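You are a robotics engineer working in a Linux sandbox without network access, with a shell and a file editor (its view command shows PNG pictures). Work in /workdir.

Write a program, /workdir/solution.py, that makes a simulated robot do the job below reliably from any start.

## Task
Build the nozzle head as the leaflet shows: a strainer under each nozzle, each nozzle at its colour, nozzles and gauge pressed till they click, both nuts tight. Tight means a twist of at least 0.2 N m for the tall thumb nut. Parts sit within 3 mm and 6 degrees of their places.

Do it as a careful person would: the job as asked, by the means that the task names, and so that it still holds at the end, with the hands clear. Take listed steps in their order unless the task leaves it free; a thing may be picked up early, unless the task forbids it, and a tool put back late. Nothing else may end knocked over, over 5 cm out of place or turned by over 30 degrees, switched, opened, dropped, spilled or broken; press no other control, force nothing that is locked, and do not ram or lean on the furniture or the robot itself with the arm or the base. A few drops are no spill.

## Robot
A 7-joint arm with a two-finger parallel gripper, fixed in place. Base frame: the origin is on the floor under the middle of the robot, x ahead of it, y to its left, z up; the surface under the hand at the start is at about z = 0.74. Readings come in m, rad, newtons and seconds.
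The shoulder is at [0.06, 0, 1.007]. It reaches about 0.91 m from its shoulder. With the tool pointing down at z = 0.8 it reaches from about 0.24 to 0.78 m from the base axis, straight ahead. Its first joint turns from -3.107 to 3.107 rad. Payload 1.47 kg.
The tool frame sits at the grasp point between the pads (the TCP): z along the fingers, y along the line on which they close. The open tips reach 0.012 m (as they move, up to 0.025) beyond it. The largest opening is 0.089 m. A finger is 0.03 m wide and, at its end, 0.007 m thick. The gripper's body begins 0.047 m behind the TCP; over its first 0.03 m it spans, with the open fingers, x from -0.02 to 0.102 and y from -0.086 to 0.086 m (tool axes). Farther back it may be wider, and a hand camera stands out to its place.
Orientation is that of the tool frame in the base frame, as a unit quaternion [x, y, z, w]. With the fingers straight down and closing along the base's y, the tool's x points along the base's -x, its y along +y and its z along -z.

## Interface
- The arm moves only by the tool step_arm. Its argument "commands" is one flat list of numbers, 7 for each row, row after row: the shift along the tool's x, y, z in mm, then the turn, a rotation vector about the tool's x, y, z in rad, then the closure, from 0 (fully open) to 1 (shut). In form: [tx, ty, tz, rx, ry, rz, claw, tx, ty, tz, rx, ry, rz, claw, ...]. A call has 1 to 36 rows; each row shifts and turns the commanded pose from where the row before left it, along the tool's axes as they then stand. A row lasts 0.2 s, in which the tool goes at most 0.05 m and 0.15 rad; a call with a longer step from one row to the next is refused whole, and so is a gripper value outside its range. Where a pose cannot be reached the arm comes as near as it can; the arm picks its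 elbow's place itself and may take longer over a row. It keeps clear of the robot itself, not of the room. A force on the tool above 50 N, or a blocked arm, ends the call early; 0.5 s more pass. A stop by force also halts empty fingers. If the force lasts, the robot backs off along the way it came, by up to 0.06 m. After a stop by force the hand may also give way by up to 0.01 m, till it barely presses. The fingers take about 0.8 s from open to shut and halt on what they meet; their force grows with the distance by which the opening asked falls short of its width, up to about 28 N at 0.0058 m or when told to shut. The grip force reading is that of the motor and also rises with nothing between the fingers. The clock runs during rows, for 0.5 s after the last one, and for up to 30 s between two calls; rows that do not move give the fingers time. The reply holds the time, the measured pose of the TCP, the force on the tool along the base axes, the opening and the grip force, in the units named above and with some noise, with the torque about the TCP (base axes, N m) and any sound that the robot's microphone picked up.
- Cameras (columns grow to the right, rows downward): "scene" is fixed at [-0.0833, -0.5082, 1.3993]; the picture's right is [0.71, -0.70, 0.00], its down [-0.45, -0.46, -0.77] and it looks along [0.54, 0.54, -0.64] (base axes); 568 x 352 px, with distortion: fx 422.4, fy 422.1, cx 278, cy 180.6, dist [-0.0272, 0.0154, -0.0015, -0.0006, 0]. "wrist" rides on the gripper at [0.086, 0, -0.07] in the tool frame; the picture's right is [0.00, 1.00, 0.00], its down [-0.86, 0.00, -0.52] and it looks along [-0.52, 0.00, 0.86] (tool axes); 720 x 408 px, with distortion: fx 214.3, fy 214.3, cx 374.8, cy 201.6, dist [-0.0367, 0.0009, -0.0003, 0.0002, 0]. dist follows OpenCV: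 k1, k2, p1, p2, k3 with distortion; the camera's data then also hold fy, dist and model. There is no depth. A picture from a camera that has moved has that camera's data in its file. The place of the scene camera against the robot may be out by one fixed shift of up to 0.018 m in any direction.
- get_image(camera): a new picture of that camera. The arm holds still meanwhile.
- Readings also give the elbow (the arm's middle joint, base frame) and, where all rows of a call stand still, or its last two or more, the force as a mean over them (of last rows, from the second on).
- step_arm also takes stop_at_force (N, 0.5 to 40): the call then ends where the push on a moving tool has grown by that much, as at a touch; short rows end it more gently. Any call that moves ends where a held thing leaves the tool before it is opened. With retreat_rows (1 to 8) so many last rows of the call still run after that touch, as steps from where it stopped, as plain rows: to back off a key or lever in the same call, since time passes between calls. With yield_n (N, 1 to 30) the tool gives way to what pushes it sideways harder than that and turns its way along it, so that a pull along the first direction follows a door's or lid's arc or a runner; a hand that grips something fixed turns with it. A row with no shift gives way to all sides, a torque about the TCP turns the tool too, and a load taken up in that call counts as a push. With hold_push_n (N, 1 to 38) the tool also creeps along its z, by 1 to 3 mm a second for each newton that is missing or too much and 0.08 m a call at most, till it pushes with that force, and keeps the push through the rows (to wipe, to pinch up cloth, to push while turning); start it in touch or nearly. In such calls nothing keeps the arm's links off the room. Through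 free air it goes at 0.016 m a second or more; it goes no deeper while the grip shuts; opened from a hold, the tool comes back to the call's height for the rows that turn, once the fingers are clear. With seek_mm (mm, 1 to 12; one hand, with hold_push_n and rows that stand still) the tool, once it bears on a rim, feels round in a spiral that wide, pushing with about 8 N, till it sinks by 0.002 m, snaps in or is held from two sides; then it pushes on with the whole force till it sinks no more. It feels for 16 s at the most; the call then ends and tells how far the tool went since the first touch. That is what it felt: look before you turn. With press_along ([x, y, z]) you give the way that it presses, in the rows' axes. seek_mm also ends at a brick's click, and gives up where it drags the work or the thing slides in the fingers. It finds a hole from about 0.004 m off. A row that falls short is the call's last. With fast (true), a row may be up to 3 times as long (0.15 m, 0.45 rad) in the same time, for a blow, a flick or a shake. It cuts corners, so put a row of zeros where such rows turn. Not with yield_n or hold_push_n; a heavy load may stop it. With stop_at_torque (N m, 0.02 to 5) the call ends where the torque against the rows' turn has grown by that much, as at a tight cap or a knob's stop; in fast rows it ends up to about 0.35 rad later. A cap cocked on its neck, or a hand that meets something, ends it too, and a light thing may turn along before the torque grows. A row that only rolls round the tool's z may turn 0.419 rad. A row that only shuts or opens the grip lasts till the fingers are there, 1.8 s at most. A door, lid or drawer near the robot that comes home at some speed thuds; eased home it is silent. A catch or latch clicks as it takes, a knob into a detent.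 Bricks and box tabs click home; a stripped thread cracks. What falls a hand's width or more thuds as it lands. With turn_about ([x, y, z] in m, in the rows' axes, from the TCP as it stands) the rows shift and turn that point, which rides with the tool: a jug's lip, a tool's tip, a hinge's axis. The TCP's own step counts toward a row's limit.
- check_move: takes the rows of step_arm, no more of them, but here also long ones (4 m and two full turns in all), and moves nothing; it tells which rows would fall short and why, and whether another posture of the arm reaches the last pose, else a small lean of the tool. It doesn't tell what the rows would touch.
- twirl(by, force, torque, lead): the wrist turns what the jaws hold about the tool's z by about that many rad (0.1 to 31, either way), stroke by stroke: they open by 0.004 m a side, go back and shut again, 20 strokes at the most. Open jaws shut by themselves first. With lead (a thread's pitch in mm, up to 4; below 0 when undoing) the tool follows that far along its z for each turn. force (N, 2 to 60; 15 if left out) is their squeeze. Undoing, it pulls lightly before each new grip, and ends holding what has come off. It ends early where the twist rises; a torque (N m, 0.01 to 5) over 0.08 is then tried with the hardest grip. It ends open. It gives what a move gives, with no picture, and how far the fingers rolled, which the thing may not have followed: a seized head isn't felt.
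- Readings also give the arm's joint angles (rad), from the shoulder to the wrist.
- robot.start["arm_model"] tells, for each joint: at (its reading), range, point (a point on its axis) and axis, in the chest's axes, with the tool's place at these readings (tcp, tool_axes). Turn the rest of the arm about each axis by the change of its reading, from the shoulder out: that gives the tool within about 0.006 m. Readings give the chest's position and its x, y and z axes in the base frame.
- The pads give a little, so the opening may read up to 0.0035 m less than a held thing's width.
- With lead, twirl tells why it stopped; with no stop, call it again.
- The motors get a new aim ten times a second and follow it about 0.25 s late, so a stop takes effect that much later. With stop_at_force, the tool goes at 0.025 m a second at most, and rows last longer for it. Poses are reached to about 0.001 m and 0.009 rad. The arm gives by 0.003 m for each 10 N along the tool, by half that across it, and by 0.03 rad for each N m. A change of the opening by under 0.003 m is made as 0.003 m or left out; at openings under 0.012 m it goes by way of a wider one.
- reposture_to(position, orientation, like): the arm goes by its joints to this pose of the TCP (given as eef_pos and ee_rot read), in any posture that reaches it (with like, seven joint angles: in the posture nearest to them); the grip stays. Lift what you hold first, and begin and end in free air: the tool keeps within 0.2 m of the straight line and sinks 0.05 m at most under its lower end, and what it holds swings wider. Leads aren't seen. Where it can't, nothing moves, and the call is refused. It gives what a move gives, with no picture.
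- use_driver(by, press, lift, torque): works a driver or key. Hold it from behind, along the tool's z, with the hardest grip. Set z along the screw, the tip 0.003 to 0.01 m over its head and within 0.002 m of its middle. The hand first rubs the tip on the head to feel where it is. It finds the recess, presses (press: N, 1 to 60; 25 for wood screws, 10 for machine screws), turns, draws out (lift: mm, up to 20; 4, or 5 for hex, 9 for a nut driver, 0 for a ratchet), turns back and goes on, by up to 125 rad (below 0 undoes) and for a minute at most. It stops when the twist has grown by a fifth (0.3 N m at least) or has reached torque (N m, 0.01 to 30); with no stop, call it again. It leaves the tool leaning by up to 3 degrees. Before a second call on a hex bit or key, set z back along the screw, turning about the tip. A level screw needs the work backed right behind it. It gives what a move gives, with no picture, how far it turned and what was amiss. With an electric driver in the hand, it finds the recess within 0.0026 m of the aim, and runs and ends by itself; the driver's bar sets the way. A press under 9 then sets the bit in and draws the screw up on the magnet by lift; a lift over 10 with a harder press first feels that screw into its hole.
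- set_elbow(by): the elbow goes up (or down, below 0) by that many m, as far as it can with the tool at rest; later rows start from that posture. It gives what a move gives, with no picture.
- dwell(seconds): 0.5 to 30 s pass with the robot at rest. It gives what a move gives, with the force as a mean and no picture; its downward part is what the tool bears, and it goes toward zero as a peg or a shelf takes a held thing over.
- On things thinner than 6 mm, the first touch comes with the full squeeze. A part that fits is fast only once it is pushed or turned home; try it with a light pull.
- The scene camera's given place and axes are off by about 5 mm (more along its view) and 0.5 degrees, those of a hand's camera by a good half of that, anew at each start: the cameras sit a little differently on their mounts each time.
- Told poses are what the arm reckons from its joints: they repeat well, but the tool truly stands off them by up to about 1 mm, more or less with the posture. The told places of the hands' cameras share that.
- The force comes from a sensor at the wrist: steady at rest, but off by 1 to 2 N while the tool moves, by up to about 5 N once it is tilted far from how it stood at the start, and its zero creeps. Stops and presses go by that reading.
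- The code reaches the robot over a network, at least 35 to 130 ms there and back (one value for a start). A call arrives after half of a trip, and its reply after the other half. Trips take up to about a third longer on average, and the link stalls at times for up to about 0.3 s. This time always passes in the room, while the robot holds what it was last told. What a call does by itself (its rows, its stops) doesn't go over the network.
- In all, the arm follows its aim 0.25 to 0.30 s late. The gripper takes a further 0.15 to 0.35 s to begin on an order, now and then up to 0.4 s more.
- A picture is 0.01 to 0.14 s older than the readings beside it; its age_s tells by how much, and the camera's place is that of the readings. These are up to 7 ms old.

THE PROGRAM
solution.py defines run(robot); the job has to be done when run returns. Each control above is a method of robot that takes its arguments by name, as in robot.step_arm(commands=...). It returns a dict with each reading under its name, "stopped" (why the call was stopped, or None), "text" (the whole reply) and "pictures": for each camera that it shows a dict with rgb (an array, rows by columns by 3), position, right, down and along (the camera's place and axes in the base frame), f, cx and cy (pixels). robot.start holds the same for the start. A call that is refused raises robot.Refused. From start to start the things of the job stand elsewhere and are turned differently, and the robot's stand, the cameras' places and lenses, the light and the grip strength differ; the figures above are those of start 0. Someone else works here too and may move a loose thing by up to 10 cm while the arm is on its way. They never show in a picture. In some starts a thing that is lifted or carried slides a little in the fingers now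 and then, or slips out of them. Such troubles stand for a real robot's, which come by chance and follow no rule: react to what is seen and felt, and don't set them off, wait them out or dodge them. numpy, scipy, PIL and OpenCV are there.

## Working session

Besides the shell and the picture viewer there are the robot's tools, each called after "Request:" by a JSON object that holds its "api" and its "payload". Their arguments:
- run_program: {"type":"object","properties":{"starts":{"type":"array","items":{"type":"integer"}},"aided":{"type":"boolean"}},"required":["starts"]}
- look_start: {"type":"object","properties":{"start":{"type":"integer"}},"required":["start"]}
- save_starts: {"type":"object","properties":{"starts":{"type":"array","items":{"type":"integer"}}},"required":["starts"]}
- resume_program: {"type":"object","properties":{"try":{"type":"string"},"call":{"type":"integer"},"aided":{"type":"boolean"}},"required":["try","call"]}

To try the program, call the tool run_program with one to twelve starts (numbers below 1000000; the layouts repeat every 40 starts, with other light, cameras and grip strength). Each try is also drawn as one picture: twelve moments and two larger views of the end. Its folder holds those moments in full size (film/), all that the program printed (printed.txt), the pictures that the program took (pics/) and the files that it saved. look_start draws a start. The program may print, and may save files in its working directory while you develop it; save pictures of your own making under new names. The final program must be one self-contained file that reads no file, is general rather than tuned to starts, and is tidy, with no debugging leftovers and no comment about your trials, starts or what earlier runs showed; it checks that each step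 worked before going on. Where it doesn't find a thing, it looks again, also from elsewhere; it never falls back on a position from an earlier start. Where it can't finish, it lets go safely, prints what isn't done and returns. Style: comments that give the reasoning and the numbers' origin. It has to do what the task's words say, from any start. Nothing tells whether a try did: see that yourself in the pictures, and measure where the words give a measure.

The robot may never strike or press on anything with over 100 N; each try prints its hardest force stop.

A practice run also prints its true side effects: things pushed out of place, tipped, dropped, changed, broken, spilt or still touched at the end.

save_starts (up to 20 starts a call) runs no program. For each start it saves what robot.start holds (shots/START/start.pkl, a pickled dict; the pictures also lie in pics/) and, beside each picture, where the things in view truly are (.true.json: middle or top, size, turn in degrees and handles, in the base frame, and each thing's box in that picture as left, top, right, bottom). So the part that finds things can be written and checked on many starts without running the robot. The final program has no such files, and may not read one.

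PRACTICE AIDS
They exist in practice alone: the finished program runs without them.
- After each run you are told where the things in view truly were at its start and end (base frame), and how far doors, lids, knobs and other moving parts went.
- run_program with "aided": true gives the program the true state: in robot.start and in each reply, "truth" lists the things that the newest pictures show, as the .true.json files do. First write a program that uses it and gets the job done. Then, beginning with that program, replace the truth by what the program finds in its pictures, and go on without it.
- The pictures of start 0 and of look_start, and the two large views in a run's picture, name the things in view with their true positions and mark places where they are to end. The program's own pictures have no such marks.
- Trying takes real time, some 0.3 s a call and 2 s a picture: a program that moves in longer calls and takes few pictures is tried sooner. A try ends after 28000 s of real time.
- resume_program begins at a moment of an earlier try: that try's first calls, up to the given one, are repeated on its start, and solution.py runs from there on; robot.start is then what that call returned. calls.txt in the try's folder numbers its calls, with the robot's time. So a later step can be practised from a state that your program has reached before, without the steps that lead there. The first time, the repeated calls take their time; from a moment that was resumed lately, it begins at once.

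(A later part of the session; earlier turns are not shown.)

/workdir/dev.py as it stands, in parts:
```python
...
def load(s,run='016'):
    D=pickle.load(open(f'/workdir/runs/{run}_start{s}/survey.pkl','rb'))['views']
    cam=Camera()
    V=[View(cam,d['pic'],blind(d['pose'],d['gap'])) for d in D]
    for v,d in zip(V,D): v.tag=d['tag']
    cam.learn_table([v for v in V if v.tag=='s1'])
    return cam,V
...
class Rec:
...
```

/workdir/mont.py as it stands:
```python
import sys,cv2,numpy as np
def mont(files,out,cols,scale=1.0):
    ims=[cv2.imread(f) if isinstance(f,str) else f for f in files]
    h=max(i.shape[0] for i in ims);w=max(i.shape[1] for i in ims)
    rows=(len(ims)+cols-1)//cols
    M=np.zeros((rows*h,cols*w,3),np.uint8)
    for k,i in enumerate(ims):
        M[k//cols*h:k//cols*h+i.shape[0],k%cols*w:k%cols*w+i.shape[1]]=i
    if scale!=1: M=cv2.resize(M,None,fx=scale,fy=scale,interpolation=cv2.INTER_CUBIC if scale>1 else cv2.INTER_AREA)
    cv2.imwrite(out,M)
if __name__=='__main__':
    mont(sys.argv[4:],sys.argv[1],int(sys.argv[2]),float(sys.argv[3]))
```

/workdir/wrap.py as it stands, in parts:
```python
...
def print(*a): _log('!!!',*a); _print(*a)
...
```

```bash
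cd /workdir; cat src/f_job.py
```

```text
# ----------------------------------------------------------------------------------------------
# The job
# ----------------------------------------------------------------------------------------------

class Job:
    TRIES = 8  # for each part; standing a nozzle up or fetching it nearer uses one, too

    def __init__(self, robot):
        self.arm, self.world, self.camera = Arm(robot), World(), Camera()
        self.planner = Planner(self.arm, self.world)
        self.held, self.grip, self.taken_from = None, None, None
        self.ports = {}  # the place along the bar of each nozzle, by its name

    # --- Looking ---

    def travel(self, pose):
        for joints, stop in self.planner.route(pose):
            self.arm.swing(joints, stop)
        self.check_hold()

    def picture(self):
        spheres = self.planner.spheres(self.arm.gap)
        view = View(self.camera, self.arm.robot.get_image(camera="wrist")["pictures"]["wrist"],
                    np.c_[carry(self.arm.pose, spheres[:, :3]), spheres[:, 3]])
        self.hide_leaflet(view)
        for part in self.world.parts:
            if part.seat is not None:
                view.hide(carry(part.pose, part.shape.frame))
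        return view

    def hide_leaflet(self, view):
        """Its drawings look just like the parts."""
        if self.world.leaflet.pose is not None:
            sheet = np.stack(grid(np.linspace(-212, 212, 15), [0], np.linspace(0, 299, 11)), 1)
            view.hide(carry(self.world.leaflet.pose, sheet))

    def sweep(self, radius, height, azimuth, first=-60):
        """Pictures along an arc around the shoulder, wherever the hand has room. Turned sideways,
        the camera takes in a strip 800 mm wide."""
        poses = turn(Z, deg(np.arange(first, 100, 17))) @ shift([radius, 0, height]) @ hand_down(azimuth)
        price, joints = self.planner.prices(poses, self.planner.spheres(self.arm.gap), room=30.0)
        if abs(joints[-1, 0] - self.arm.joints[0]) < abs(joints[0, 0] - self.arm.joints[0]):
            poses, price = poses[::-1], price[::-1]
        views = []
        for pose in poses[price < 2.5]:
            self.travel(pose)
            views.append(self.picture())
        return views

    def inspect(self, thing, count=2):
        """Close pictures from different sides."""
        views = []
        for _ in range(count):
            self.travel(self.planner.outlook(thing, [place(view.pose) for view in views]))
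            views.append(self.picture())
        return views

    def find(self, thing):
        """Makes sure where a thing is and how it rests: first where it was last seen, then around
        there, then all over the table. Every guess is looked at from near by."""
        near = []

        def confirm(guesses):
            for guess in guesses:
                self.world.move(thing, guess)
                views = self.inspect(thing)
                score, pose = recognise(thing, thing.spot, views)
                if score >= thing.sure:
                    self.world.move(thing, pose)
                    return True
                near.extend(views)
            return False

        def sightings(views):
            return [pose for _, pose in self.world.sightings(thing, Chart(views))[:3]]

        if thing.pose is not None and (confirm([thing.pose]) or confirm(sightings(near))):
            return
        for side, first in ((1, -60), (-1, -52)):
            views = self.sweep(400, 190, side * np.pi / 2, first) + self.sweep(600, 150, -side * np.pi / 2, first)
            if confirm(sightings(views)):
                return
        thing.pose = None
        raise Missing(f"the {thing.name} is nowhere to be seen")

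    def survey(self):
        world, views = self.world, []
        # The leaflet stands about 500 mm or more from the shoulder and leans away, so this arc is free.
        for side, first in ((1, -60), (-1, -52)):
            views += self.sweep(400, 190, side * np.pi / 2, first)
            self.camera.learn_table(views)
            chart = Chart(views)
            world.map_table(chart)
            for thing in (world.leaflet, world.bar):
                thing.pose = next((pose for _, pose in world.sightings(thing, chart)), None)
            if world.leaflet.pose is not None and world.bar.pose is not None:
                break
        else:
            raise Missing("the leaflet or the bar is nowhere to be seen")
        for view in views:
            self.hide_leaflet(view)

        # Seen from all sides, the bar tells how the camera truly sits on the hand.
        near = self.inspect(world.bar, 4)
        score, pose = refine(BAR, world.bar.pose, near, calibrate=True, reaches=(8, 6, 4, 3, 2, 1.5, 1.5))
        if score < world.bar.sure:
            self.camera.mount = np.eye(4)
            world.bar.pose = world.leaflet.pose = None
            raise Trouble("the bar does not show where it was sighted")
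        world.move(world.bar, pose)
        order = read_labels(world.bar, near + views) or read_labels(world.bar, self.inspect(world.bar, 6))
        if order is None:
            raise Trouble("the labels cannot be read")
        self.ports = {f"{colour} nozzle": x for colour, x in zip(order, PORTS)}

        chart = Chart(views + near + self.sweep(600, 150, -np.pi / 2))
        world.map_table(chart)
        # The most distinct things go first, so that their places are ruled out for the others.
        for kind in ([world.plate], *([nozzle] for nozzle in world.nozzles), world.nuts, [world.gauge], world.strainers):
            for part, (_, pose) in zip(kind, world.sightings(kind[0], chart, len(kind))):
                part.pose = pose
        world.map_clutter()

    def sight_bar(self):
        """Corrects the bar's pose from where the hand is. Gives the picture, or None if the bar
        does not show there."""
        bar, view = self.world.bar, self.picture()
        score, pose = follow(bar, bar.pose, view)
        if score < bar.sure:
            return None
        self.world.move(bar, pose)
        return view

    # --- Handling ---

    def is_gripping(self, part):
        """The pads give, so the opening may read up to 3.5 mm less than the width."""
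        return -4.0 < self.arm.gap - part.width < 2.5

    def check_hold(self):
        if self.held and not self.is_gripping(self.held):
            raise Trouble(f"the {self.held.name} has slipped")

    def take(self, part, plan):
        arm = self.arm
        arm.open_to(self.planner.opening(part))
        self.travel(shift(HOVER * Z) @ plan.pick)
        score, pose = follow(part, part.pose, self.picture())
        if score < 0.7 * part.sure or length(place(pose) - place(part.pose)) > 4:
            raise Trouble(f"the {part.name} is no longer where it was")
        pick, part.pose = pose @ inverse(part.pose) @ plan.pick, pose
        blocked = arm.slide_to(shift(0.7 * HOVER * Z) @ pick, touch=6, step=5) or arm.slide_to(pick, touch=5, step=4)
        if blocked and arm.pose[2, 3] - pick[2, 3] > 2.5:
            raise Trouble(f"something is in the way to the {part.name}")
        arm.open_to(0)
        if not self.is_gripping(part):
            raise Trouble(f"the fingers missed the {part.name}")
        self.held, self.grip = part, plan.grip
        self.planner.load = thing_spheres(part.shape, inverse(plan.grip))
        part.pose, self.taken_from = None, part.pose
        arm.slide(HOVER * Z)
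        self.check_hold()

    def forget_load(self):
        """From here on the held part counts as standing where the hand has it."""
        self.held.pose = self.arm.pose @ inverse(self.grip)
        self.held, self.planner.load = None, np.zeros((0, 4))

    def let_go(self, rise, spread=12):
        self.arm.open_to(self.held.width + spread)
        self.forget_load()
        self.arm.slide(rise * Z)

    def set_down(self, goal):
        pose = goal @ self.grip
        self.travel(shift(HOVER * Z) @ pose)
        if not self.arm.slide_to(shift(10 * Z) @ pose, touch=5, step=5):
            self.arm.slide_to(shift(-1.5 * Z) @ pose, touch=3, step=2)
        self.check_hold()
        self.let_go(HOVER, spread=20)

    def lower_onto(self, seat, goal, roll=None):
        """Brings the held part over its seat and down until it bears. Gives a function that tells
        how far above the seat the hand has it."""
        arm, bar, part = self.arm, self.world.bar, self.held
        goal = self.planner.seating(part, self.grip, seat, roll)[1]
        relative = inverse(bar.pose) @ goal @ self.grip
        self.travel(shift((part.entry + HOVER) * Z) @ bar.pose @ relative)
        if not self.sight_bar():
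            self.find(bar)
            relative = inverse(bar.pose) @ self.planner.seating(part, self.grip, seat, roll)[1] @ self.grip
            self.travel(shift((part.entry + HOVER) * Z) @ bar.pose @ relative)
        pose = bar.pose @ relative
        if not arm.slide_to(shift((part.entry + 10) * Z) @ pose, touch=5, step=5):
            arm.slide_to(pose, touch=3, step=2)
        self.check_hold()
        return lambda: arm.pose[2, 3] - pose[2, 3]

    def seek(self, above, free, force=6):
        """While the held part bears on a rim, more than `free` mm above its seat, the hand feels
        round for the way in."""
        for _ in range(3):
            before = above()
            if before < free:
                return
            self.arm.push_down(force, 0.6, seek_mm=4)
            self.check_hold()
            if before - above() < 1.5:
                return

    def check_seated(self, part, seat):
        """Looks whether the part that was just let go shows on its seat: from where the hand is
        and, if that leaves a doubt, from other sides."""
        eyes = []
        for _ in range(3):
            view = self.sight_bar() or self.picture()
            part.pose = self.world.bar.pose @ seat
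            score, seen = follow(part, part.pose, view)
            if score > 0.8 * part.sure and length(place(seen) - place(part.pose)) < 3:
                return
            eyes.append(place(view.pose))
            self.travel(self.planner.outlook(part, eyes))
        raise Trouble(f"the {part.name} does not show on its seat")

    # --- The five kinds of step, each with the part in the hand ---

    def mount_strainer(self, part, seat, goal):
        above = self.lower_onto(seat, goal)
        self.seek(above, 4)
        if above() > 8:
            raise Trouble("the strainer does not go into its port")
        self.let_go(part.entry + HOVER)

    def mount_nozzle(self, part, seat, goal):
        above = self.lower_onto(seat, goal)
        self.seek(above, 7)
        if above() > 9:
            raise Trouble(f"the {part.name} does not go over its strainer")
        # It snaps at about 15 N; the fingertips bear on its flange.
        self.arm.push_down(28, 3)
        if not self.arm.snapped:
            self.arm.push_down(32, 0.6, seek_mm=3)
        if not self.arm.snapped:
            raise Trouble(f"the {part.name} does not click")
        self.let_go(part.entry + HOVER)

    def mount_plate(self, part, seat, goal):
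        above = self.lower_onto(seat, goal)
        self.seek(above, 2.5)
        if above() > 15:  # a plate that sits askew in the fingers binds, and drops home when let go
            raise Trouble("the plate does not go over the studs")
        self.let_go(part.entry + HOVER)

    def mount_nut(self, part, seat, goal):
        # Each stroke rolls the wrist on by 2.6 rad, so it starts half of that from the middle.
        above = self.lower_onto(seat, goal, roll=-1.3)
        self.seek(above, 10.5)  # the thread takes 8 mm above the seat
        if above() > 13:
            raise Trouble("the nut does not go onto its stud")
        self.forget_load()
        for _ in range(6):
            # Four turns a call. The hand follows M8's pitch of 1.25 mm, but not below the seat, as
            # the nut may lag. Half as much torque again as asked leaves a margin.
            reply = self.arm.twirl(by=25, force=15, torque=0.3, lead=float(np.clip(above() / 4, 0.2, 1.25)))
            if "rose to the torque" in reply["text"]:
                break
        else:
            raise Trouble("the nut does not come tight")
        if above() > 4:
            raise Trouble("the nut binds above its seat")
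        self.arm.slide((part.entry + HOVER) * Z)

    def mount_gauge(self, part, seat, goal):
        above = self.lower_onto(seat, goal)
        self.seek(above, 4)
        if above() > 8:
            raise Trouble("the gauge does not go into its socket")
        self.let_go(part.entry + HOVER)
        # It snaps at about 17 N, nearly what makes it slide in the pads, so it is pressed from above.
        part.pose = self.world.bar.pose @ seat
        pose = self.planner.pressing(part)
        self.arm.open_to(0)
        self.travel(shift(HOVER * Z) @ pose)
        self.arm.slide_to(pose, touch=4, step=3)
        self.arm.push_down(26, 3)
        self.arm.slide(HOVER * Z)
        if not self.arm.snapped:
            raise Trouble("the gauge does not click")

    def recover(self):
        """Leaves the hand empty and raised, with whatever it still held set down on the table."""
        arm, part = self.arm, self.held
        if part and self.is_gripping(part):
            arm.slide(HOVER * Z)
            part.pose = self.taken_from
            offers = [self.planner.parking(part, self.grip, tilt) for tilt in part.parking_tilts]
            part.pose = None
            self.set_down(min(offers, key=lambda offer: offer[0])[1])
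            return
        if part:
            self.forget_load()
            part.pose = part.spot @ part.rests[0]
        arm.open_to(max(arm.gap + 10, 30))
        arm.slide(np.clip(150 - arm.pose[2, 3], 5, HOVER + 20) * Z)

    def attempt(self, step, *arguments):
        """Repeats a step until it reports success, with a fresh start after every trouble."""
        shaken = False
        for _ in range(self.TRIES):
            try:
                if shaken:
                    self.recover()
                shaken = False
                if step(*arguments) is not False:
                    return
            except Trouble as trouble:
                print(f"Trying again: {trouble}.")
                shaken = True
        raise Missing("too many tries have failed")

    def fit(self, part, x, mount):
        """Takes a part to its seat, or, if it lies or is too far off for that, stands it nearer."""
        seat = shift([x, 0, part.seat_z])
        self.find(part)
        price, plan = self.planner.plan_fitting(part, seat)
        if price > 5:
            detour, staging = self.planner.plan_staging(part)
            if detour + 3 < price:
                self.take(part, staging)
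                self.set_down(staging.goal)
                return False
        if plan is None:
            raise Trouble(f"the {part.name} cannot be reached")
        self.take(part, plan)
        self.arm.snapped = False
        mount(part, seat, plan.goal)
        self.check_seated(part, seat)
        part.seat = seat
        self.world.move(part, None)

    def build(self):
        """The leaflet's steps, in its order."""
        world = self.world
        self.attempt(self.survey)
        for part, x, mount in (*((part, x, self.mount_strainer) for part, x in zip(world.strainers, PORTS)),
                               *((part, self.ports[part.name], self.mount_nozzle) for part in world.nozzles),
                               (world.plate, 0.0, self.mount_plate),
                               *((part, x, self.mount_nut) for part, x in zip(world.nuts, STUDS)),
                               (world.gauge, SOCKET, self.mount_gauge)):
            self.attempt(self.fit, part, x, mount)

    def retire(self):
        self.recover()
        self.travel(turn(Z, heading(place(self.arm.pose))) @ shift([380, 0, 260]) @ hand_down(np.pi))


def run(robot):
    job = Job(robot)
    try:
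        job.build()
    except Missing as reason:
        print(f"Giving up: {reason}.")
    try:
        job.retire()
    except Trouble as trouble:
        print(f"The hand stays where it is: {trouble}.")
    left = [part.name for part in job.world.parts if part.seat is None]
    print(f"Not fitted: {', '.join(left)}." if left else "The nozzle head is built.")
```

```bash
cd /workdir; cat wrap.py dev.py ed.py lg.sh t16.py t33.py; nproc; free -g; ls runs | tail -20
```

```text
# ---- dev wrapper ----
import pickle as _pk, time as _tm, traceback as _tb
_LOG=[]; _REC=[]; _ST={'n':0,'t':0.0,'truth':[], 'job':None}
def _log(*a):
    _LOG.append(f"[{_ST['n']:3d} {_ST['t']:5.0f}s] "+' '.join(str(x) for x in a))
class _Proxy:
    def __init__(s,r):
        s.r=r; s.start=r.start; s.Refused=r.Refused; _REC.append(('start',{},s.strip(r.start)))
    def strip(s,rep):
        rep=dict(rep); 
        if rep.get('pictures'): rep['pictures']={k:{**v,'rgb':cv2.imencode('.png',v['rgb'])[1]} for k,v in rep['pictures'].items() if k=='wrist'}
        return rep
    def __getattr__(s,name):
        def f(**kw):
            try: rep=getattr(s.r,name)(**kw)
            except s.Refused as e:
                _REC.append((name,kw,str(e))); _log('REFUSED',name,e); raise
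            _ST['n']+=1; _ST['t']=rep.get('t',_ST['t'])
            if name=='get_image': _ST['truth']=rep.get('truth',[])
            _REC.append((name,kw,s.strip(rep) if name=='get_image' else {k:v for k,v in rep.items() if k!='pictures'}))
            h=re.findall(r'heard:.*',rep['text'])
            if name=='twirl' or rep.get('stopped') or h or 'hold_push_n' in kw:
                _log('   ',name,{k:v for k,v in kw.items() if k in('stop_at_force','hold_push_n','seek_mm')},'|',re.sub(r'stopped in |the force on the tool changed by as much as was asked|; the commanded pose.*','',str(rep.get('stopped')))[:110],h,'z %.1f gap %.1f F'%(rep['eef_pos'][2]*1000-740,rep['finger_gap']*1000),np.round(rep['force'],0), rep['text'][:0])
            return rep
        return f
def _err(thing,pose):
    m=carry(pose,thing.shape.middle[None])[0]; key={'bar':'manifold bar'}.get(thing.name,thing.name)
    c=[t for t in _ST['truth'] if key in t['name'] and 'block' not in t['name'] and 'rest' not in t['name']]
    s='at %s tilt %.0f'%(m.round(0),np.degrees(np.arccos(np.clip(pose[2,2],-1,1))))
    if not c: return s
    t=min(c,key=lambda t:length(from_base(t['centre'])-m))
    return s+' err %s ttilt %s'%((m-from_base(t['centre'])).round(1),t['tilt'])+('' if thing.is_round and is_upright(pose) else ' dyaw %.1f'%np.degrees(wrap(heading(pose[:3,1])-np.pi/2-deg(t['yaw']))))
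def _lean(P): return int(round(np.degrees(np.arctan2(-P[2,0],-P[2,2]))))
def _spy(owner,name,after=None,before=None):
    g=globals(); f=getattr(owner,name) if owner else g[name]
    def w(*a,**k):
        if before: before(*a,**k)
        r=f(*a,**k)
        if after: after(r,*a,**k)
        return r
    setattr(owner,name,w) if owner else g.__setitem__(name,w)
_Q={'q':0}
_spy(World,'sightings',before=lambda *a,**k:_Q.update(q=1),after=lambda r,w,t,*a,**k:(_Q.update(q=0),_log('sightings',t.name,[(round(float(s),2),*carry(p,t.shape.middle[None])[0].round().astype(int).tolist()) for s,p in r[:7]])))
_spy(None,'recognise',after=lambda r,t,*a:_Q['q'] or _log('recognise',t.name,'%.2f'%r[0],_err(t,r[1])))
_spy(None,'follow',after=lambda r,t,p,v:_log('  follow',t.name,'%.2f'%r[0],'moved',(carry(r[1],t.shape.middle[None])-carry(p,t.shape.middle[None]))[0].round(1),_err(t,r[1])))
_spy(None,'read_labels',after=lambda r,*a:_log('labels',r))
_spy(None,'refine',after=lambda r,*a,**k:k.get('calibrate') and _log('calib %.2f'%r[0],place(a[2][0].camera.mount).round(1)))
for _n in ('plan_fitting','plan_staging'):
    _spy(Planner,_n,after=lambda r,*a,_n=_n:_log(_n,'%.1f'%r[0],r[1] and (_lean(r[1].pick),_lean(r[1].goal@r[1].grip))))
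_spy(Job,'fit',before=lambda j,p,x,m:_log('=====',p.name,x))
_spy(Job,'recover',before=lambda j:_log('recover'))
_spy(Job,'seek',before=lambda j,above,*a:_log('  touch above %.1f'%above()),after=lambda r,j,above,*a:_log('  after seek above %.1f'%above()))
_spy(Job,'let_go',before=lambda j,*a,**k:_log('  let go'))
_print=print
def print(*a): _log('!!!',*a); _print(*a)
_run=run
def run(robot):
    t0=_tm.time(); c0=_tm.process_time()
    try: _run(_Proxy(robot))
    except Exception: _log(_tb.format_exc()); _print(_tb.format_exc()[-600:])
    finally:
        _print('calls',_ST['n'],'sim %.0f real %.0f cpu %.0f'%(_ST['t'],_tm.time()-t0,_tm.process_time()-c0))
        open('log.txt','w').write('\n'.join(_LOG)+'\n'); _pk.dump(_REC,open('rec.pkl','wb'))
import pickle,glob,time,json
src=''.join(open(f).read() for f in sorted(glob.glob('/workdir/src/[a-f]_*.py')))
open('/tmp/all.py','w').write(src)
exec(compile(src,'/tmp/all.py','exec'))
from mont import mont
np.set_printoptions(suppress=True,linewidth=170,precision=2)
T0=pickle.load(open('/workdir/truth0.pkl','rb'))
def blind(pose,gap):
    S=hand_spheres(gap); return np.c_[carry(pose,S[:,:3]),S[:,3]]
def load(s,run='016'):
    D=pickle.load(open(f'/workdir/runs/{run}_start{s}/survey.pkl','rb'))['views']
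    cam=Camera()
    V=[View(cam,d['pic'],blind(d['pose'],d['gap'])) for d in D]
    for v,d in zip(V,D): v.tag=d['tag']
    cam.learn_table([v for v in V if v.tag=='s1'])
    return cam,V
def tpose(t,shape=None):
    R=turn(Z,deg(t['yaw']))@turn(Y,deg(t['tilt'])); c=from_base(t['centre'])
    if 'manifold' in t['name']: c[2]=0; return shift(c)@R@shift([-17,0,0])
    if t['name']=='leaflet': return shift(c)@turn(Z,deg(t['yaw']))@shift([0,-94,-133])@LEAFLET_LEAN
    return shift(c)@R@shift(-shape.middle)
def draw_edges(v,shape,pose,sc=2,reach=1.5):
    im=cv2.resize(v.rgb[...,::-1],None,fx=sc,fy=sc,interpolation=cv2.INTER_CUBIC)
    P,n,q,w=v.edges(shape,pose,reach); u=v.project(carry(pose,P))
    for a,b,ww,nn in zip(u,q,w,n): cv2.circle(im,tuple(int(k) for k in (a+.5)*sc),1,(0,255,0) if ww>0.2 and abs((a-b)@nn)<.6 else (0,0,255),-1)
    lo=np.maximum(u.min(0)-15,0)*sc; hi=(u.max(0)+15)*sc
    return im[int(lo[1]):int(hi[1]),int(lo[0]):int(hi[0])]
class Rec:
    def __init__(s,run):
        s.dir=glob.glob(f'/workdir/runs/{run}*')[0] if '/' not in run else run
        s.R=[r for r in pickle.load(open(s.dir+'/rec.pkl','rb')) if not isinstance(r[2],str)]
        s.cam=Camera(); s.pics=[n for n,r in enumerate(s.R) if r[0]=='get_image']
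        s.cam.learn_table([s.view(n) for n in s.pics[:10]])
        near=[s.view(n) for n in s.pics[10:14]]; b=s.truth(s.pics[10],'manifold')
        if b: s.cal=refine(BAR,tpose(b[0]),near,True,(8,6,4,3,2,1.5,1.5))
    def state(s,n):
        while 'eef_pos' not in s.R[n][2]: n-=1
        r=s.R[n][2]; P=shift(from_base(r['eef_pos'])); P[:3,:3]=Rotation.from_quat(r['ee_rot']).as_matrix(); return P,r['finger_gap']*1000
    def view(s,n):
        p=dict(s.R[n][2]['pictures']['wrist']); p['rgb']=cv2.imdecode(p['rgb'],1); v=View(s.cam,p,blind(*s.state(n))); v.n=n; return v
    def truth(s,n,name): return [t for t in s.R[n][2].get('truth',[]) if name in t['name'] and 'block' not in t['name'] and 'rest' not in t['name']]
def crop(v,c,half=45,sc=3,shape=None,pose=None,layer=None):
    u=v.project(np.asarray(c,float)[None])[0]; src=v.rgb[...,::-1] if layer is None else np.dstack([v.colours[k] for k in layer])
    im=cv2.warpAffine(np.ascontiguousarray(src),np.array([[sc,0,-(u[0]-half)*sc],[0,sc,-(u[1]-half)*sc]]),(2*half*sc,)*2,flags=cv2.INTER_CUBIC)
    if shape is not None:
        eye=place(inverse(pose)@v.pose); P,_=shape.edges(eye,2.5); P=P[shape.cast(eye,P-eye)[1]>1-1/length(P-eye)]
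        for a in v.project(carry(pose,P)): cv2.circle(im,tuple(int(round(k)) for k in (a-u+half)*sc),1,(255,0,255),-1)
    return im
def survey(run):
    r=Rec(run); w=World(); L=open(r.dir+'/log.txt').read().splitlines()
    n1,n2,n3=[int(next(l for l in L if k in l)[1:4]) for k in ('sightings leaflet','calib','sightings keeper')]
    r.cam.mount=np.eye(4)
    s1=[r.view(n) for n in r.pics if n<=n1]; near=[r.view(n) for n in r.pics if n1<n<=n2]; s2=[r.view(n) for n in r.pics if n2<n<=n3]
    ch=Chart(s1); w.map_table(ch)
    for th in (w.leaflet,w.bar): th.pose=w.sightings(th,ch)[0][1]
    r.sheet=carry(w.leaflet.pose,np.stack(grid(np.linspace(-212, 212, 15), [0], np.linspace(0, 299, 11)), 1))
    for v in s1+near+s2: v.hide(r.sheet)
    sc,w.bar.pose=refine(BAR,w.bar.pose,near,True,(8,6,4,3,2,1.5,1.5))
    ch=Chart(s1+near+s2); w.map_table(ch); r.T={}
    for n in r.pics:
        if n<=n3:
            for t in r.R[n][2].get('truth',[]): r.T[t['name'],tuple(np.round(t['centre'],2))]=t
    r.T=list(r.T.values())
    return r,w,ch
def ortho(ch,z=0):
    tot,wt=0,1e-4
    for v in ch.views:
        say=(ch.warp(v,v.clear,z)*ch.nearness(v))[...,None]; tot=tot+say*ch.warp(v,v.rgb,z); wt=wt+say
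    return (255*tot/wt)[...,::-1].astype(np.uint8).copy()
def sub(f,a,b,n=1):
    f='/workdir/'+f; s=open(f).read(); assert s.count(a)>=1,(f,a); assert n==0 or s.count(a)==1,('many',f,a); open(f,'w').write(s.replace(a,b))
A,B,C,D,E,F=('src/a_geometry.py','src/b_things.py','src/c_vision.py','src/d_arm.py','src/e_world.py','src/f_job.py')
#!/bin/bash
# lg.sh run_start 'regex to start at' nlines [occurrence]
f=$(ls -d /workdir/runs/$1*/ | head -1)log.txt
awk -v p="$2" -v n="${3:-30}" -v o="${4:-1}" '$0~p{c++} c>=o&&k<n{print;k++}' $f | sed -e "s/stopped in row //; s/the force on the tool changed by as much as was asked//; s/; the commanded pose now lies on the row's line, as far along as the tool got//; s/step_arm {'stop_at_force': \([0-9]*\)}/stop\1/; s/  */ /g" | cut -c1-${W:-175}
from dev import *
import sys
class FakeRobot: pass
def setup(s):
    r=FakeRobot(); r.start=pickle.load(open(f'shots/{s}/start.pkl','rb')); arm=Arm(r); w=World(); T=T0[s]
    pool=list(w.parts); clutter=np.ones(w.table.shape,np.uint8)
    for t in T:
        n=t['name']
        if n=='manifold bar': w.bar.pose=tpose(t)
        elif n=='leaflet': w.leaflet.pose=tpose(t)
        elif 'block' in n or 'rest' in n:
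            P=shift(from_base(t['centre']))@turn(Z,deg(t['yaw'])); h=np.array(t['size'])*500
            cv2.fillConvexPoly(clutter,cv2.convexHull(Chart.cells(carry(P,np.array(list(itertools.product((1,-1),repeat=3)))*h)).astype(np.int32)),0)
        else:
            for p in pool:
                if p.name in n:
                    t=dict(t); t['tilt']={98:97}.get(t['tilt'],t['tilt']); P=tpose(t,p.shape); 
                    z=p.shape.lowest(P); z=min((0,8,12),key=lambda k:abs(k-z)); p.pose=shift((z-p.shape.lowest(P))*Z)@P; pool.remove(p); break
    w.bare=clutter>0; w.map_clutter()
    return arm,w,Planner(arm,w)
def lean(P): return int(round(np.degrees(np.arctan2(P[2,0],-P[2,2]))))
if __name__=='__main__':
  for s in map(int,sys.argv[1:]):
    arm,w,pl=setup(s); out=[]; t0=time.time()
    for part,x in [*zip(w.strainers,PORTS),*zip(w.nozzles,PORTS),(w.plate,0),*zip(w.nuts,STUDS),(w.gauge,SOCKET)]:
        if part.pose is None: continue
        seat=shift([x,0,part.seat_z]); o=part.name[:2]
        for k in range(4):
            c,p=pl.plan_fitting(part,seat)
            if c<8: o+=f' F{c:.1f}({lean(p.pick)})'; break
            c2,p2=pl.plan_staging(part)
            if c<=c2+3 and p: o+=f' F{c:.1f}({lean(p.pick)})!'; break
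            if p2 is None: o+=' NONE!!'; break
            t=np.degrees(np.arccos(np.clip(p2.goal[2,2],-1,1))); o+=f' S{c2:.1f}({lean(p2.pick)},{lean(p2.goal@p2.grip)},t{t:.0f})'+'!'*int(c2>8)
            part.pose=(p2.goal if p2.goal[2,0]<0 else p2.goal@turn(Z,np.pi)) if t>40 else shift(place(p2.goal)*[1,1,0])@part.rests[0]
        part.seat=seat; w.move(w.bar,w.bar.pose); out.append(o)
    print(s,f'{time.time()-t0:.0f}s',' | '.join(out if len(sys.argv)<4 else [o for o in out if '!' in o]),flush=True)
from dev import *
g=new_gauge()
for run,sets in (('022_start26',[(400,402),(431,433),(451,453),(460,462)]),('022_start39',[(389,391)]),('022_start27',[(398,401),(408,410)]),('022_start35',[(409,411),(502,504),(510,512)]),('019_start11',[(112,114),(168,170),(187,191)])):
    r=Rec(run)
    for ns in sets:
        V=[r.view(min(r.pics,key=lambda k:abs(k-n))) for n in ns]; t=r.truth(V[-1].n,'gauge'); 
        c=from_base(t[0]['centre']) if ns[0]<500 else np.array([645,-45,20.]); guess=shift(c*(X+Y)+[4,-3,0]); out=[]
        for rest in g.rests:
            sc,p=max((align(g,guess@turn(Z,y)@rest,V,(4,4,2)) for y in ([0.] if is_upright(rest) else deg(np.arange(0,360,30)))),key=lambda a:a[0])
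            sc,p=align(g,p,V,(2,2,1,1,.5,.5)); s2,p2=refine(g.shape,p,V)
            out.append((sc,s2,p,p2))
        sc,s2,p,p2=max(out,key=lambda o:o[0]+o[1]); e=lambda p:(str((carry(p,g.shape.middle[None])[0]-c)[:2].round(1))+' %4.0f'%np.degrees(wrap(heading(p[:3,1])-deg(t[0]['yaw'] if t else 0))))
        print(run[4:],t and t[0]['tilt'],' '.join('%.2f/%.2f'%o[:2] for o in out),e(p),e(p2))
2
               total        used        free      shared  buff/cache   available
Mem:               3           0           3           0           0           3
Swap:              0           0           0
016_start36
016_start39
016_start6
017_start41
018_start0
019_start11
020_start11
021_start11
022_start1
022_start2
022_start20
022_start26
022_start27
022_start3
022_start33
022_start35
022_start39
022_start4
022_start5
022_start7
```

```bash
cd /workdir; grep -h '!!!' runs/022_start*/log.txt | sed 's/.*!!! //' | sort | uniq -c | sort -rn | head -24; for s in 1 2 4 5 26 35; do echo "-- $s"; grep -E 'twirl|after seek' runs/022_start$s/log.txt | grep -B1 twirl | cut -c1-170 | head -9; done; python - <<'E'
from dev import *
r=Rec('022_start5')
for n,x in enumerate(r.R):
    if x[0]=='twirl': print(n,x[1],np.round(r.R[n-1][2]['joint angles'][6],2),np.round(x[2]['joint angles'][6],2),[l for l in x[2]['text'].splitlines() if 'roll' in l or 'stroke' in l])
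E
```

```text
     16 Trying again: the strainer cannot be reached.
     15 Trying again: the gauge is no longer where it was.
      7 Trying again: something is in the way to the blue nozzle.
      7 Trying again: a move was cut short.
      7 Giving up: too many tries have failed.
      6 Trying again: no clear way leads there.
      4 Not fitted: gauge.
      3 Trying again: the gauge does not click.
      3 The nozzle head is built.
      3 Not fitted: strainer, red nozzle, green nozzle, blue nozzle, yellow nozzle, keeper plate, thumb nut, thumb nut, gauge.
      1 Trying again: the yellow nozzle has slipped.
      1 Trying again: the thumb nut has slipped.
      1 Trying again: the strainer has slipped.
      1 Trying again: the red nozzle has slipped.
      1 Trying again: the nut binds above its seat.
      1 Trying again: the gauge cannot be reached.
      1 Trying again: the fingers missed the red nozzle.
      1 Trying again: the blue nozzle has slipped.
      1 Trying again: the arm refused a move (it found no way there; nothing moved).
      1 Not fitted: thumb nut, thumb nut, gauge.
      1 Not fitted: blue nozzle, yellow nozzle, keeper plate, thumb nut, thumb nut, gauge.
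      1 Giving up: the thumb nut is nowhere to be seen.
      1 Giving up: the strainer is nowhere to be seen.
-- 1
[397   660s]   after seek above 8.0
[398   724s]     twirl {} | None [] z 102.5 gap 39.1 F [ 0. -0.  0.] 
[399   787s]     twirl {} | None [] z 98.7 gap 40.0 F [0. 0. 0.] 
[400   866s]     twirl {} | None [] z 98.6 gap 39.1 F [ 0. -0. -0.] 
[401   940s]     twirl {} | None [] z 98.2 gap 39.1 F [ 0. -0.  0.] 
[402   956s]     twirl {} | the twist at the wrist rose to the torque asked for [] z 97.8 gap 39.1 F [-0.  0.  0.] 
[420   987s]   after seek above 7.6
[421  1052s]     twirl {} | None [] z 101.7 gap 38.7 F [ 0. -0. -0.] 
[422  1114s]     twirl {} | None [] z 100.5 gap 38.7 F [-0.  0.  0.] 
-- 2
[287   511s]   after seek above 8.0
[288   580s]     twirl {} | None [] z 102.2 gap 38.9 F [-0.  0. -0.] 
[289   651s]     twirl {} | None [] z 99.0 gap 38.9 F [-0.  0. -0.] 
[290   712s]     twirl {} | None [] z 98.5 gap 39.3 F [-0. -0. -0.] 
[291   728s]     twirl {} | the twist at the wrist rose to the torque asked for [] z 98.7 gap 38.9 F [-0.  0. -0.] 
[310   756s]   after seek above 7.3
[311   821s]     twirl {} | None [] z 101.6 gap 38.9 F [-1. -0. -0.] 
[312   883s]     twirl {} | None [] z 98.5 gap 38.9 F [-0. -0. -0.] 
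[313   932s]     twirl {} | the twist at the wrist rose to the torque asked for [] z 98.1 gap 38.9 F [-1. -0. -0.] 
-- 4
[391   666s]   after seek above 7.1
[392   731s]     twirl {} | None [] z 102.6 gap 38.9 F [-1.  1.  1.] 
[393   792s]     twirl {} | None [] z 99.7 gap 38.9 F [-0.  0.  1.] 
[394   820s]     twirl {} | the twist at the wrist rose to the torque asked for [] z 99.5 gap 39.1 F [-1.  0.  0.] 
[416   854s]   after seek above 8.8
[417   919s]     twirl {} | None [] z 102.9 gap 38.9 F [-0.  0.  1.] 
[418   981s]     twirl {} | None [] z 101.1 gap 38.9 F [-1.  1.  0.] 
[419  1053s]     twirl {} | None [] z 100.9 gap 38.9 F [-0.  0.  0.] 
[420  1136s]     twirl {} | the twist at the wrist rose to the torque asked for [] z 100.6 gap 38.9 F [-1.  0. -0.] 
-- 5
[353   572s]   after seek above 8.1
[354   639s]     twirl {} | None [] z 102.3 gap 38.8 F [ 0. -0. -0.] 
[355   702s]     twirl {} | None [] z 101.6 gap 38.8 F [-0. -0.  0.] 
[356   727s]     twirl {} | the twist at the wrist rose to the torque asked for [] z 102.3 gap 38.8 F [-0. -0. -0.] 
-- 26
[372   646s]   after seek above 7.5
[373   714s]     twirl {} | None [] z 101.1 gap 38.8 F [ 0.  0. -1.] 
[374   782s]     twirl {} | None [] z 98.8 gap 38.8 F [ 0.  1. -1.] 
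[375   811s]     twirl {} | the twist at the wrist rose to the torque asked for [] z 98.2 gap 38.8 F [ 0.  1. -1.] 
[393   838s]   after seek above 8.0
[394   902s]     twirl {} | None [] z 102.5 gap 38.8 F [ 0.  1. -1.] 
[395   962s]     twirl {} | None [] z 100.0 gap 38.8 F [ 0.  0. -0.] 
[396   998s]     twirl {} | the twist at the wrist rose to the torque asked for [] z 99.7 gap 38.8 F [ 0.  0. -1.] 
-- 35
[368   655s]   after seek above 7.9
[369   718s]     twirl {} | None [] z 101.2 gap 38.9 F [0. 0. 0.] 
[370   780s]     twirl {} | None [] z 98.5 gap 38.9 F [0. 0. 0.] 
[371   824s]     twirl {} | the twist at the wrist rose to the torque asked for [] z 98.3 gap 38.9 F [ 0.  0. -0.] 
[402   868s]   after seek above 8.7
[403   928s]     twirl {} | None [] z 102.7 gap 39.2 F [0. 0. 0.] 
[404   997s]     twirl {} | None [] z 98.9 gap 38.9 F [0. 0. 0.] 
[405  1037s]     twirl {} | the twist at the wrist rose to the torque asked for [] z 98.5 gap 38.9 F [0. 0. 0.] 
354 {'by': 25, 'force': 15, 'torque': 0.3, 'lead': 1.25} -1.32 3.06 ['fingers rolled: 20.42', 'strokes: 7']
355 {'by': 25, 'force': 15, 'torque': 0.3, 'lead': 1.182777777777794} 3.06 3.06 ['fingers rolled: 15.708', 'strokes: 6']
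356 {'by': 25, 'force': 15, 'torque': 0.3, 'lead': 1.0077777777777825} 3.06 1.52 ['fingers rolled: 1.99', 'strokes: 3']
```

```bash
cd /workdir; python - <<'E'
import pickle,re,numpy as np
for s in (1,2,4,26,27,35,39):
    R=[r for r in pickle.load(open(f'runs/022_start{s}/rec.pkl','rb')) if not isinstance(r[2],str)]
    o=''
    for n,x in enumerate(R):
        if x[0]=='twirl':
            o+=' (L%.2f j%.1f r%.1f s%s dz%.1f)'%(x[1]['lead'],x[2]['joint angles'][6],x[2]['fingers rolled'],x[2]['strokes'],1000*(x[2]['eef_pos'][2]-R[n-1][2]['eef_pos'][2]))
            if x[2]['stopped']: print(s,o); o=''
E
./lg.sh 022_start35 '===== gauge' 22; grep -n -B6 -A3 'hold_push_n.: 28.*50 N\|hold_push_n.: 28.*force' runs/022_start27/log.txt | cut -c1-200 | head -14
```

```text
1  (L1.25 j2.6 r18.5 s7 dz-3.1) (L1.23 j3.1 r16.4 s6 dz-3.8) (L0.28 j1.8 r6.9 s9 dz-0.1) (L0.26 j1.8 r9.1 s8 dz-0.4) (L0.20 j1.6 r0.6 s2 dz-0.4)
1  (L1.25 j3.1 r19.2 s7 dz-3.5) (L1.03 j3.1 r15.7 s6 dz-1.2) (L0.73 j0.2 r4.1 s4 dz-1.0)
2  (L1.25 j3.0 r19.4 s7 dz-3.4) (L1.16 j3.0 r15.7 s6 dz-3.2) (L0.36 j1.7 r4.3 s6 dz-0.5) (L0.23 j1.5 r0.7 s2 dz0.2)
2  (L1.25 j2.6 r18.7 s7 dz-3.3) (L1.01 j2.7 r15.7 s6 dz-3.1) (L0.23 j1.2 r5.7 s5 dz-0.4)
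4  (L1.25 j2.7 r19.7 s7 dz-2.1) (L1.25 j2.7 r15.7 s6 dz-2.9) (L0.53 j2.3 r2.4 s3 dz-0.2)
4  (L1.25 j2.7 r19.7 s7 dz-3.5) (L1.25 j2.7 r15.7 s6 dz-1.8) (L0.88 j2.7 r9.6 s8 dz-0.2) (L0.83 j-0.7 r10.6 s9 dz-0.3)
26  (L1.25 j3.0 r19.4 s7 dz-4.0) (L0.88 j3.0 r15.7 s6 dz-2.3) (L0.31 j2.5 r2.8 s3 dz-0.6)
26  (L1.25 j2.7 r18.7 s7 dz-3.1) (L1.23 j2.7 r15.7 s6 dz-2.5) (L0.61 j-0.3 r3.8 s4 dz-0.3)
27  (L1.25 j2.9 r20.1 s7 dz-4.1) (L0.96 j3.0 r15.7 s6 dz-2.2) (L0.41 j1.0 r7.3 s7 dz-0.8) (L0.21 j1.0 r6.1 s7 dz-0.9)
27  (L1.25 j3.1 r20.4 s7 dz-4.3) (L1.16 j3.1 r15.7 s6 dz-3.1) (L0.38 j0.4 r7.2 s7 dz1.8)
35  (L1.25 j2.6 r18.5 s7 dz-4.3) (L0.91 j2.7 r15.7 s6 dz-2.7) (L0.23 j-0.6 r3.7 s5 dz-0.2)
35  (L1.25 j2.7 r16.8 s6 dz-3.6) (L1.25 j2.9 r16.1 s6 dz-3.8) (L0.33 j1.5 r5.6 s4 dz-0.4)
39  (L1.25 j2.6 r19.5 s7 dz-3.7) (L1.11 j2.6 r15.7 s6 dz-2.4) (L0.51 j-0.4 r3.8 s4 dz-0.3)
39  (L1.25 j2.8 r19.7 s7 dz-4.6) (L1.01 j2.8 r15.7 s6 dz-2.8) (L0.31 j2.5 r2.9 s3 dz-0.4)
[407 1038s] ===== gauge 146.0
[411 1043s] recognise gauge 0.84 at [ 205. -168. 20.] tilt 0 err [0. 0. 0.] ttilt 0
[411 1043s] plan_fitting 1.5 (20, 20)
[414 1047s] follow gauge 0.51 moved [-0.2 1. 0. ] at [ 205. -167. 20.] tilt 0 err [-0.2 1. 0. ] ttilt 0
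[421 1057s] follow bar 0.44 moved [ 0.2 -0.1 0. ] at [308. 44. 36.] tilt 0 err [0.5 0.3 0.5] ttilt 0 dyaw -0.3
[423 1062s] stop3 | row 7: [] z 101.9 gap 39.6 F [ 0. -0. -0.] 
[423 1062s] touch above 12.8
[424 1066s] step_arm {'hold_push_n': 6, 'seek_mm': 4} | row 3: it sank and bears again, or is held from two sides [] z 90.8 gap 39.6 F [ 0. -0. 1.] 
[424 1066s] after seek above 1.7
[424 1066s] let go
[429 1076s] stop4 | row 17: [] z 111.7 gap 0.0 F [0. 0. 1.] 
[430 1080s] step_arm {'hold_push_n': 26} | None [] z 109.9 gap 0.0 F [-5. -2. 26.] 
[431 1081s] !!! Trying again: the gauge does not click.
[431 1081s] recover
[433 1083s] ===== gauge 146.0
[437 1087s] recognise gauge 0.27 at [185. 39. 20.] tilt 90 err [ 5.6 -9.7 -47. ] ttilt 0 dyaw 22.0
[437 1087s] sightings gauge [(0.48, 167, 723, 20), (0.36, 158, 613, 16), (0.36, 153, 644, 20), (0.35, 163, 701, 20), (0.32, 123, 246, 28), (0.3, 134, 14, 20), (0.28, 144, -188
[443 1100s] recognise gauge 0.16 at [169. 737. 20.] tilt 90 err [ -9.8 687.5 -47. ] ttilt 0 dyaw 128.8
[449 1109s] recognise gauge 0.01 at [155. 604. 20.] tilt 90 err [-23.8 554.7 -47. ] ttilt 0 dyaw -148.2
[456 1122s] recognise gauge 0.10 at [140. 646. 16.] tilt 56 err [-39.2 596.7 -51. ] ttilt 0 dyaw 62.6
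[494 1162s] sightings gauge [(0.52, 630, -53, 16), (0.31, 791, -155, 16), (0.29, 594, -54, 20), (0.28, 740, -264, 28), (0.23, 772, -157, 20), (0.21, 811, 337, 16)]
[504 1187s] recognise gauge 0.42 at [637. -44. 28.] tilt 0 err [457.8 -93.2 -39. ] ttilt 0
113-[260   420s]   follow blue nozzle 0.59 moved [-0.8 -0.2  0. ] at [173. 399.  21.] tilt 0 err [-0.8 -0.8 -0.5] ttilt 0
114-[267   430s]   follow bar 0.54 moved [ 0.6 -0.   0. ] at [385. 430.  36.] tilt 0 err [ 0.5 -0.4  0.5] ttilt 0 dyaw -1.0
115-[269   436s]     step_arm {'stop_at_force': 3} | row 10:  [] z 86.6 gap 19.9 F [-0.  0.  1.] 
116-[269   436s]   touch above 12.7
117-[270   441s]     step_arm {'hold_push_n': 6, 'seek_mm': 4} | row 3: it sank and bears again, or is held from two sides [] z 80.1 gap 19.9 F [-1.  0.  0.] 
118-[270   441s]   after seek above 6.2
119:[271   443s]     step_arm {'hold_push_n': 28} | row 8: the force on the tool passed its limit at 50 N (the readings are from after the stop) ['heard: snap'] z 74.0 gap 19.9 F [-1.  2. -7.] 
120-[271   443s]   let go
121-[274   447s]   follow bar 0.69 moved [0.4 0.4 0. ] at [386. 430.  36.] tilt 0 err [-0.1 -0.   0.5] ttilt 0 dyaw -0.1
122-[274   447s]   follow blue nozzle 0.64 moved [0.  0.2 0. ] at [386. 429.  63.] tilt 0 err [-0.6  0.3 -0.2] ttilt 2
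```

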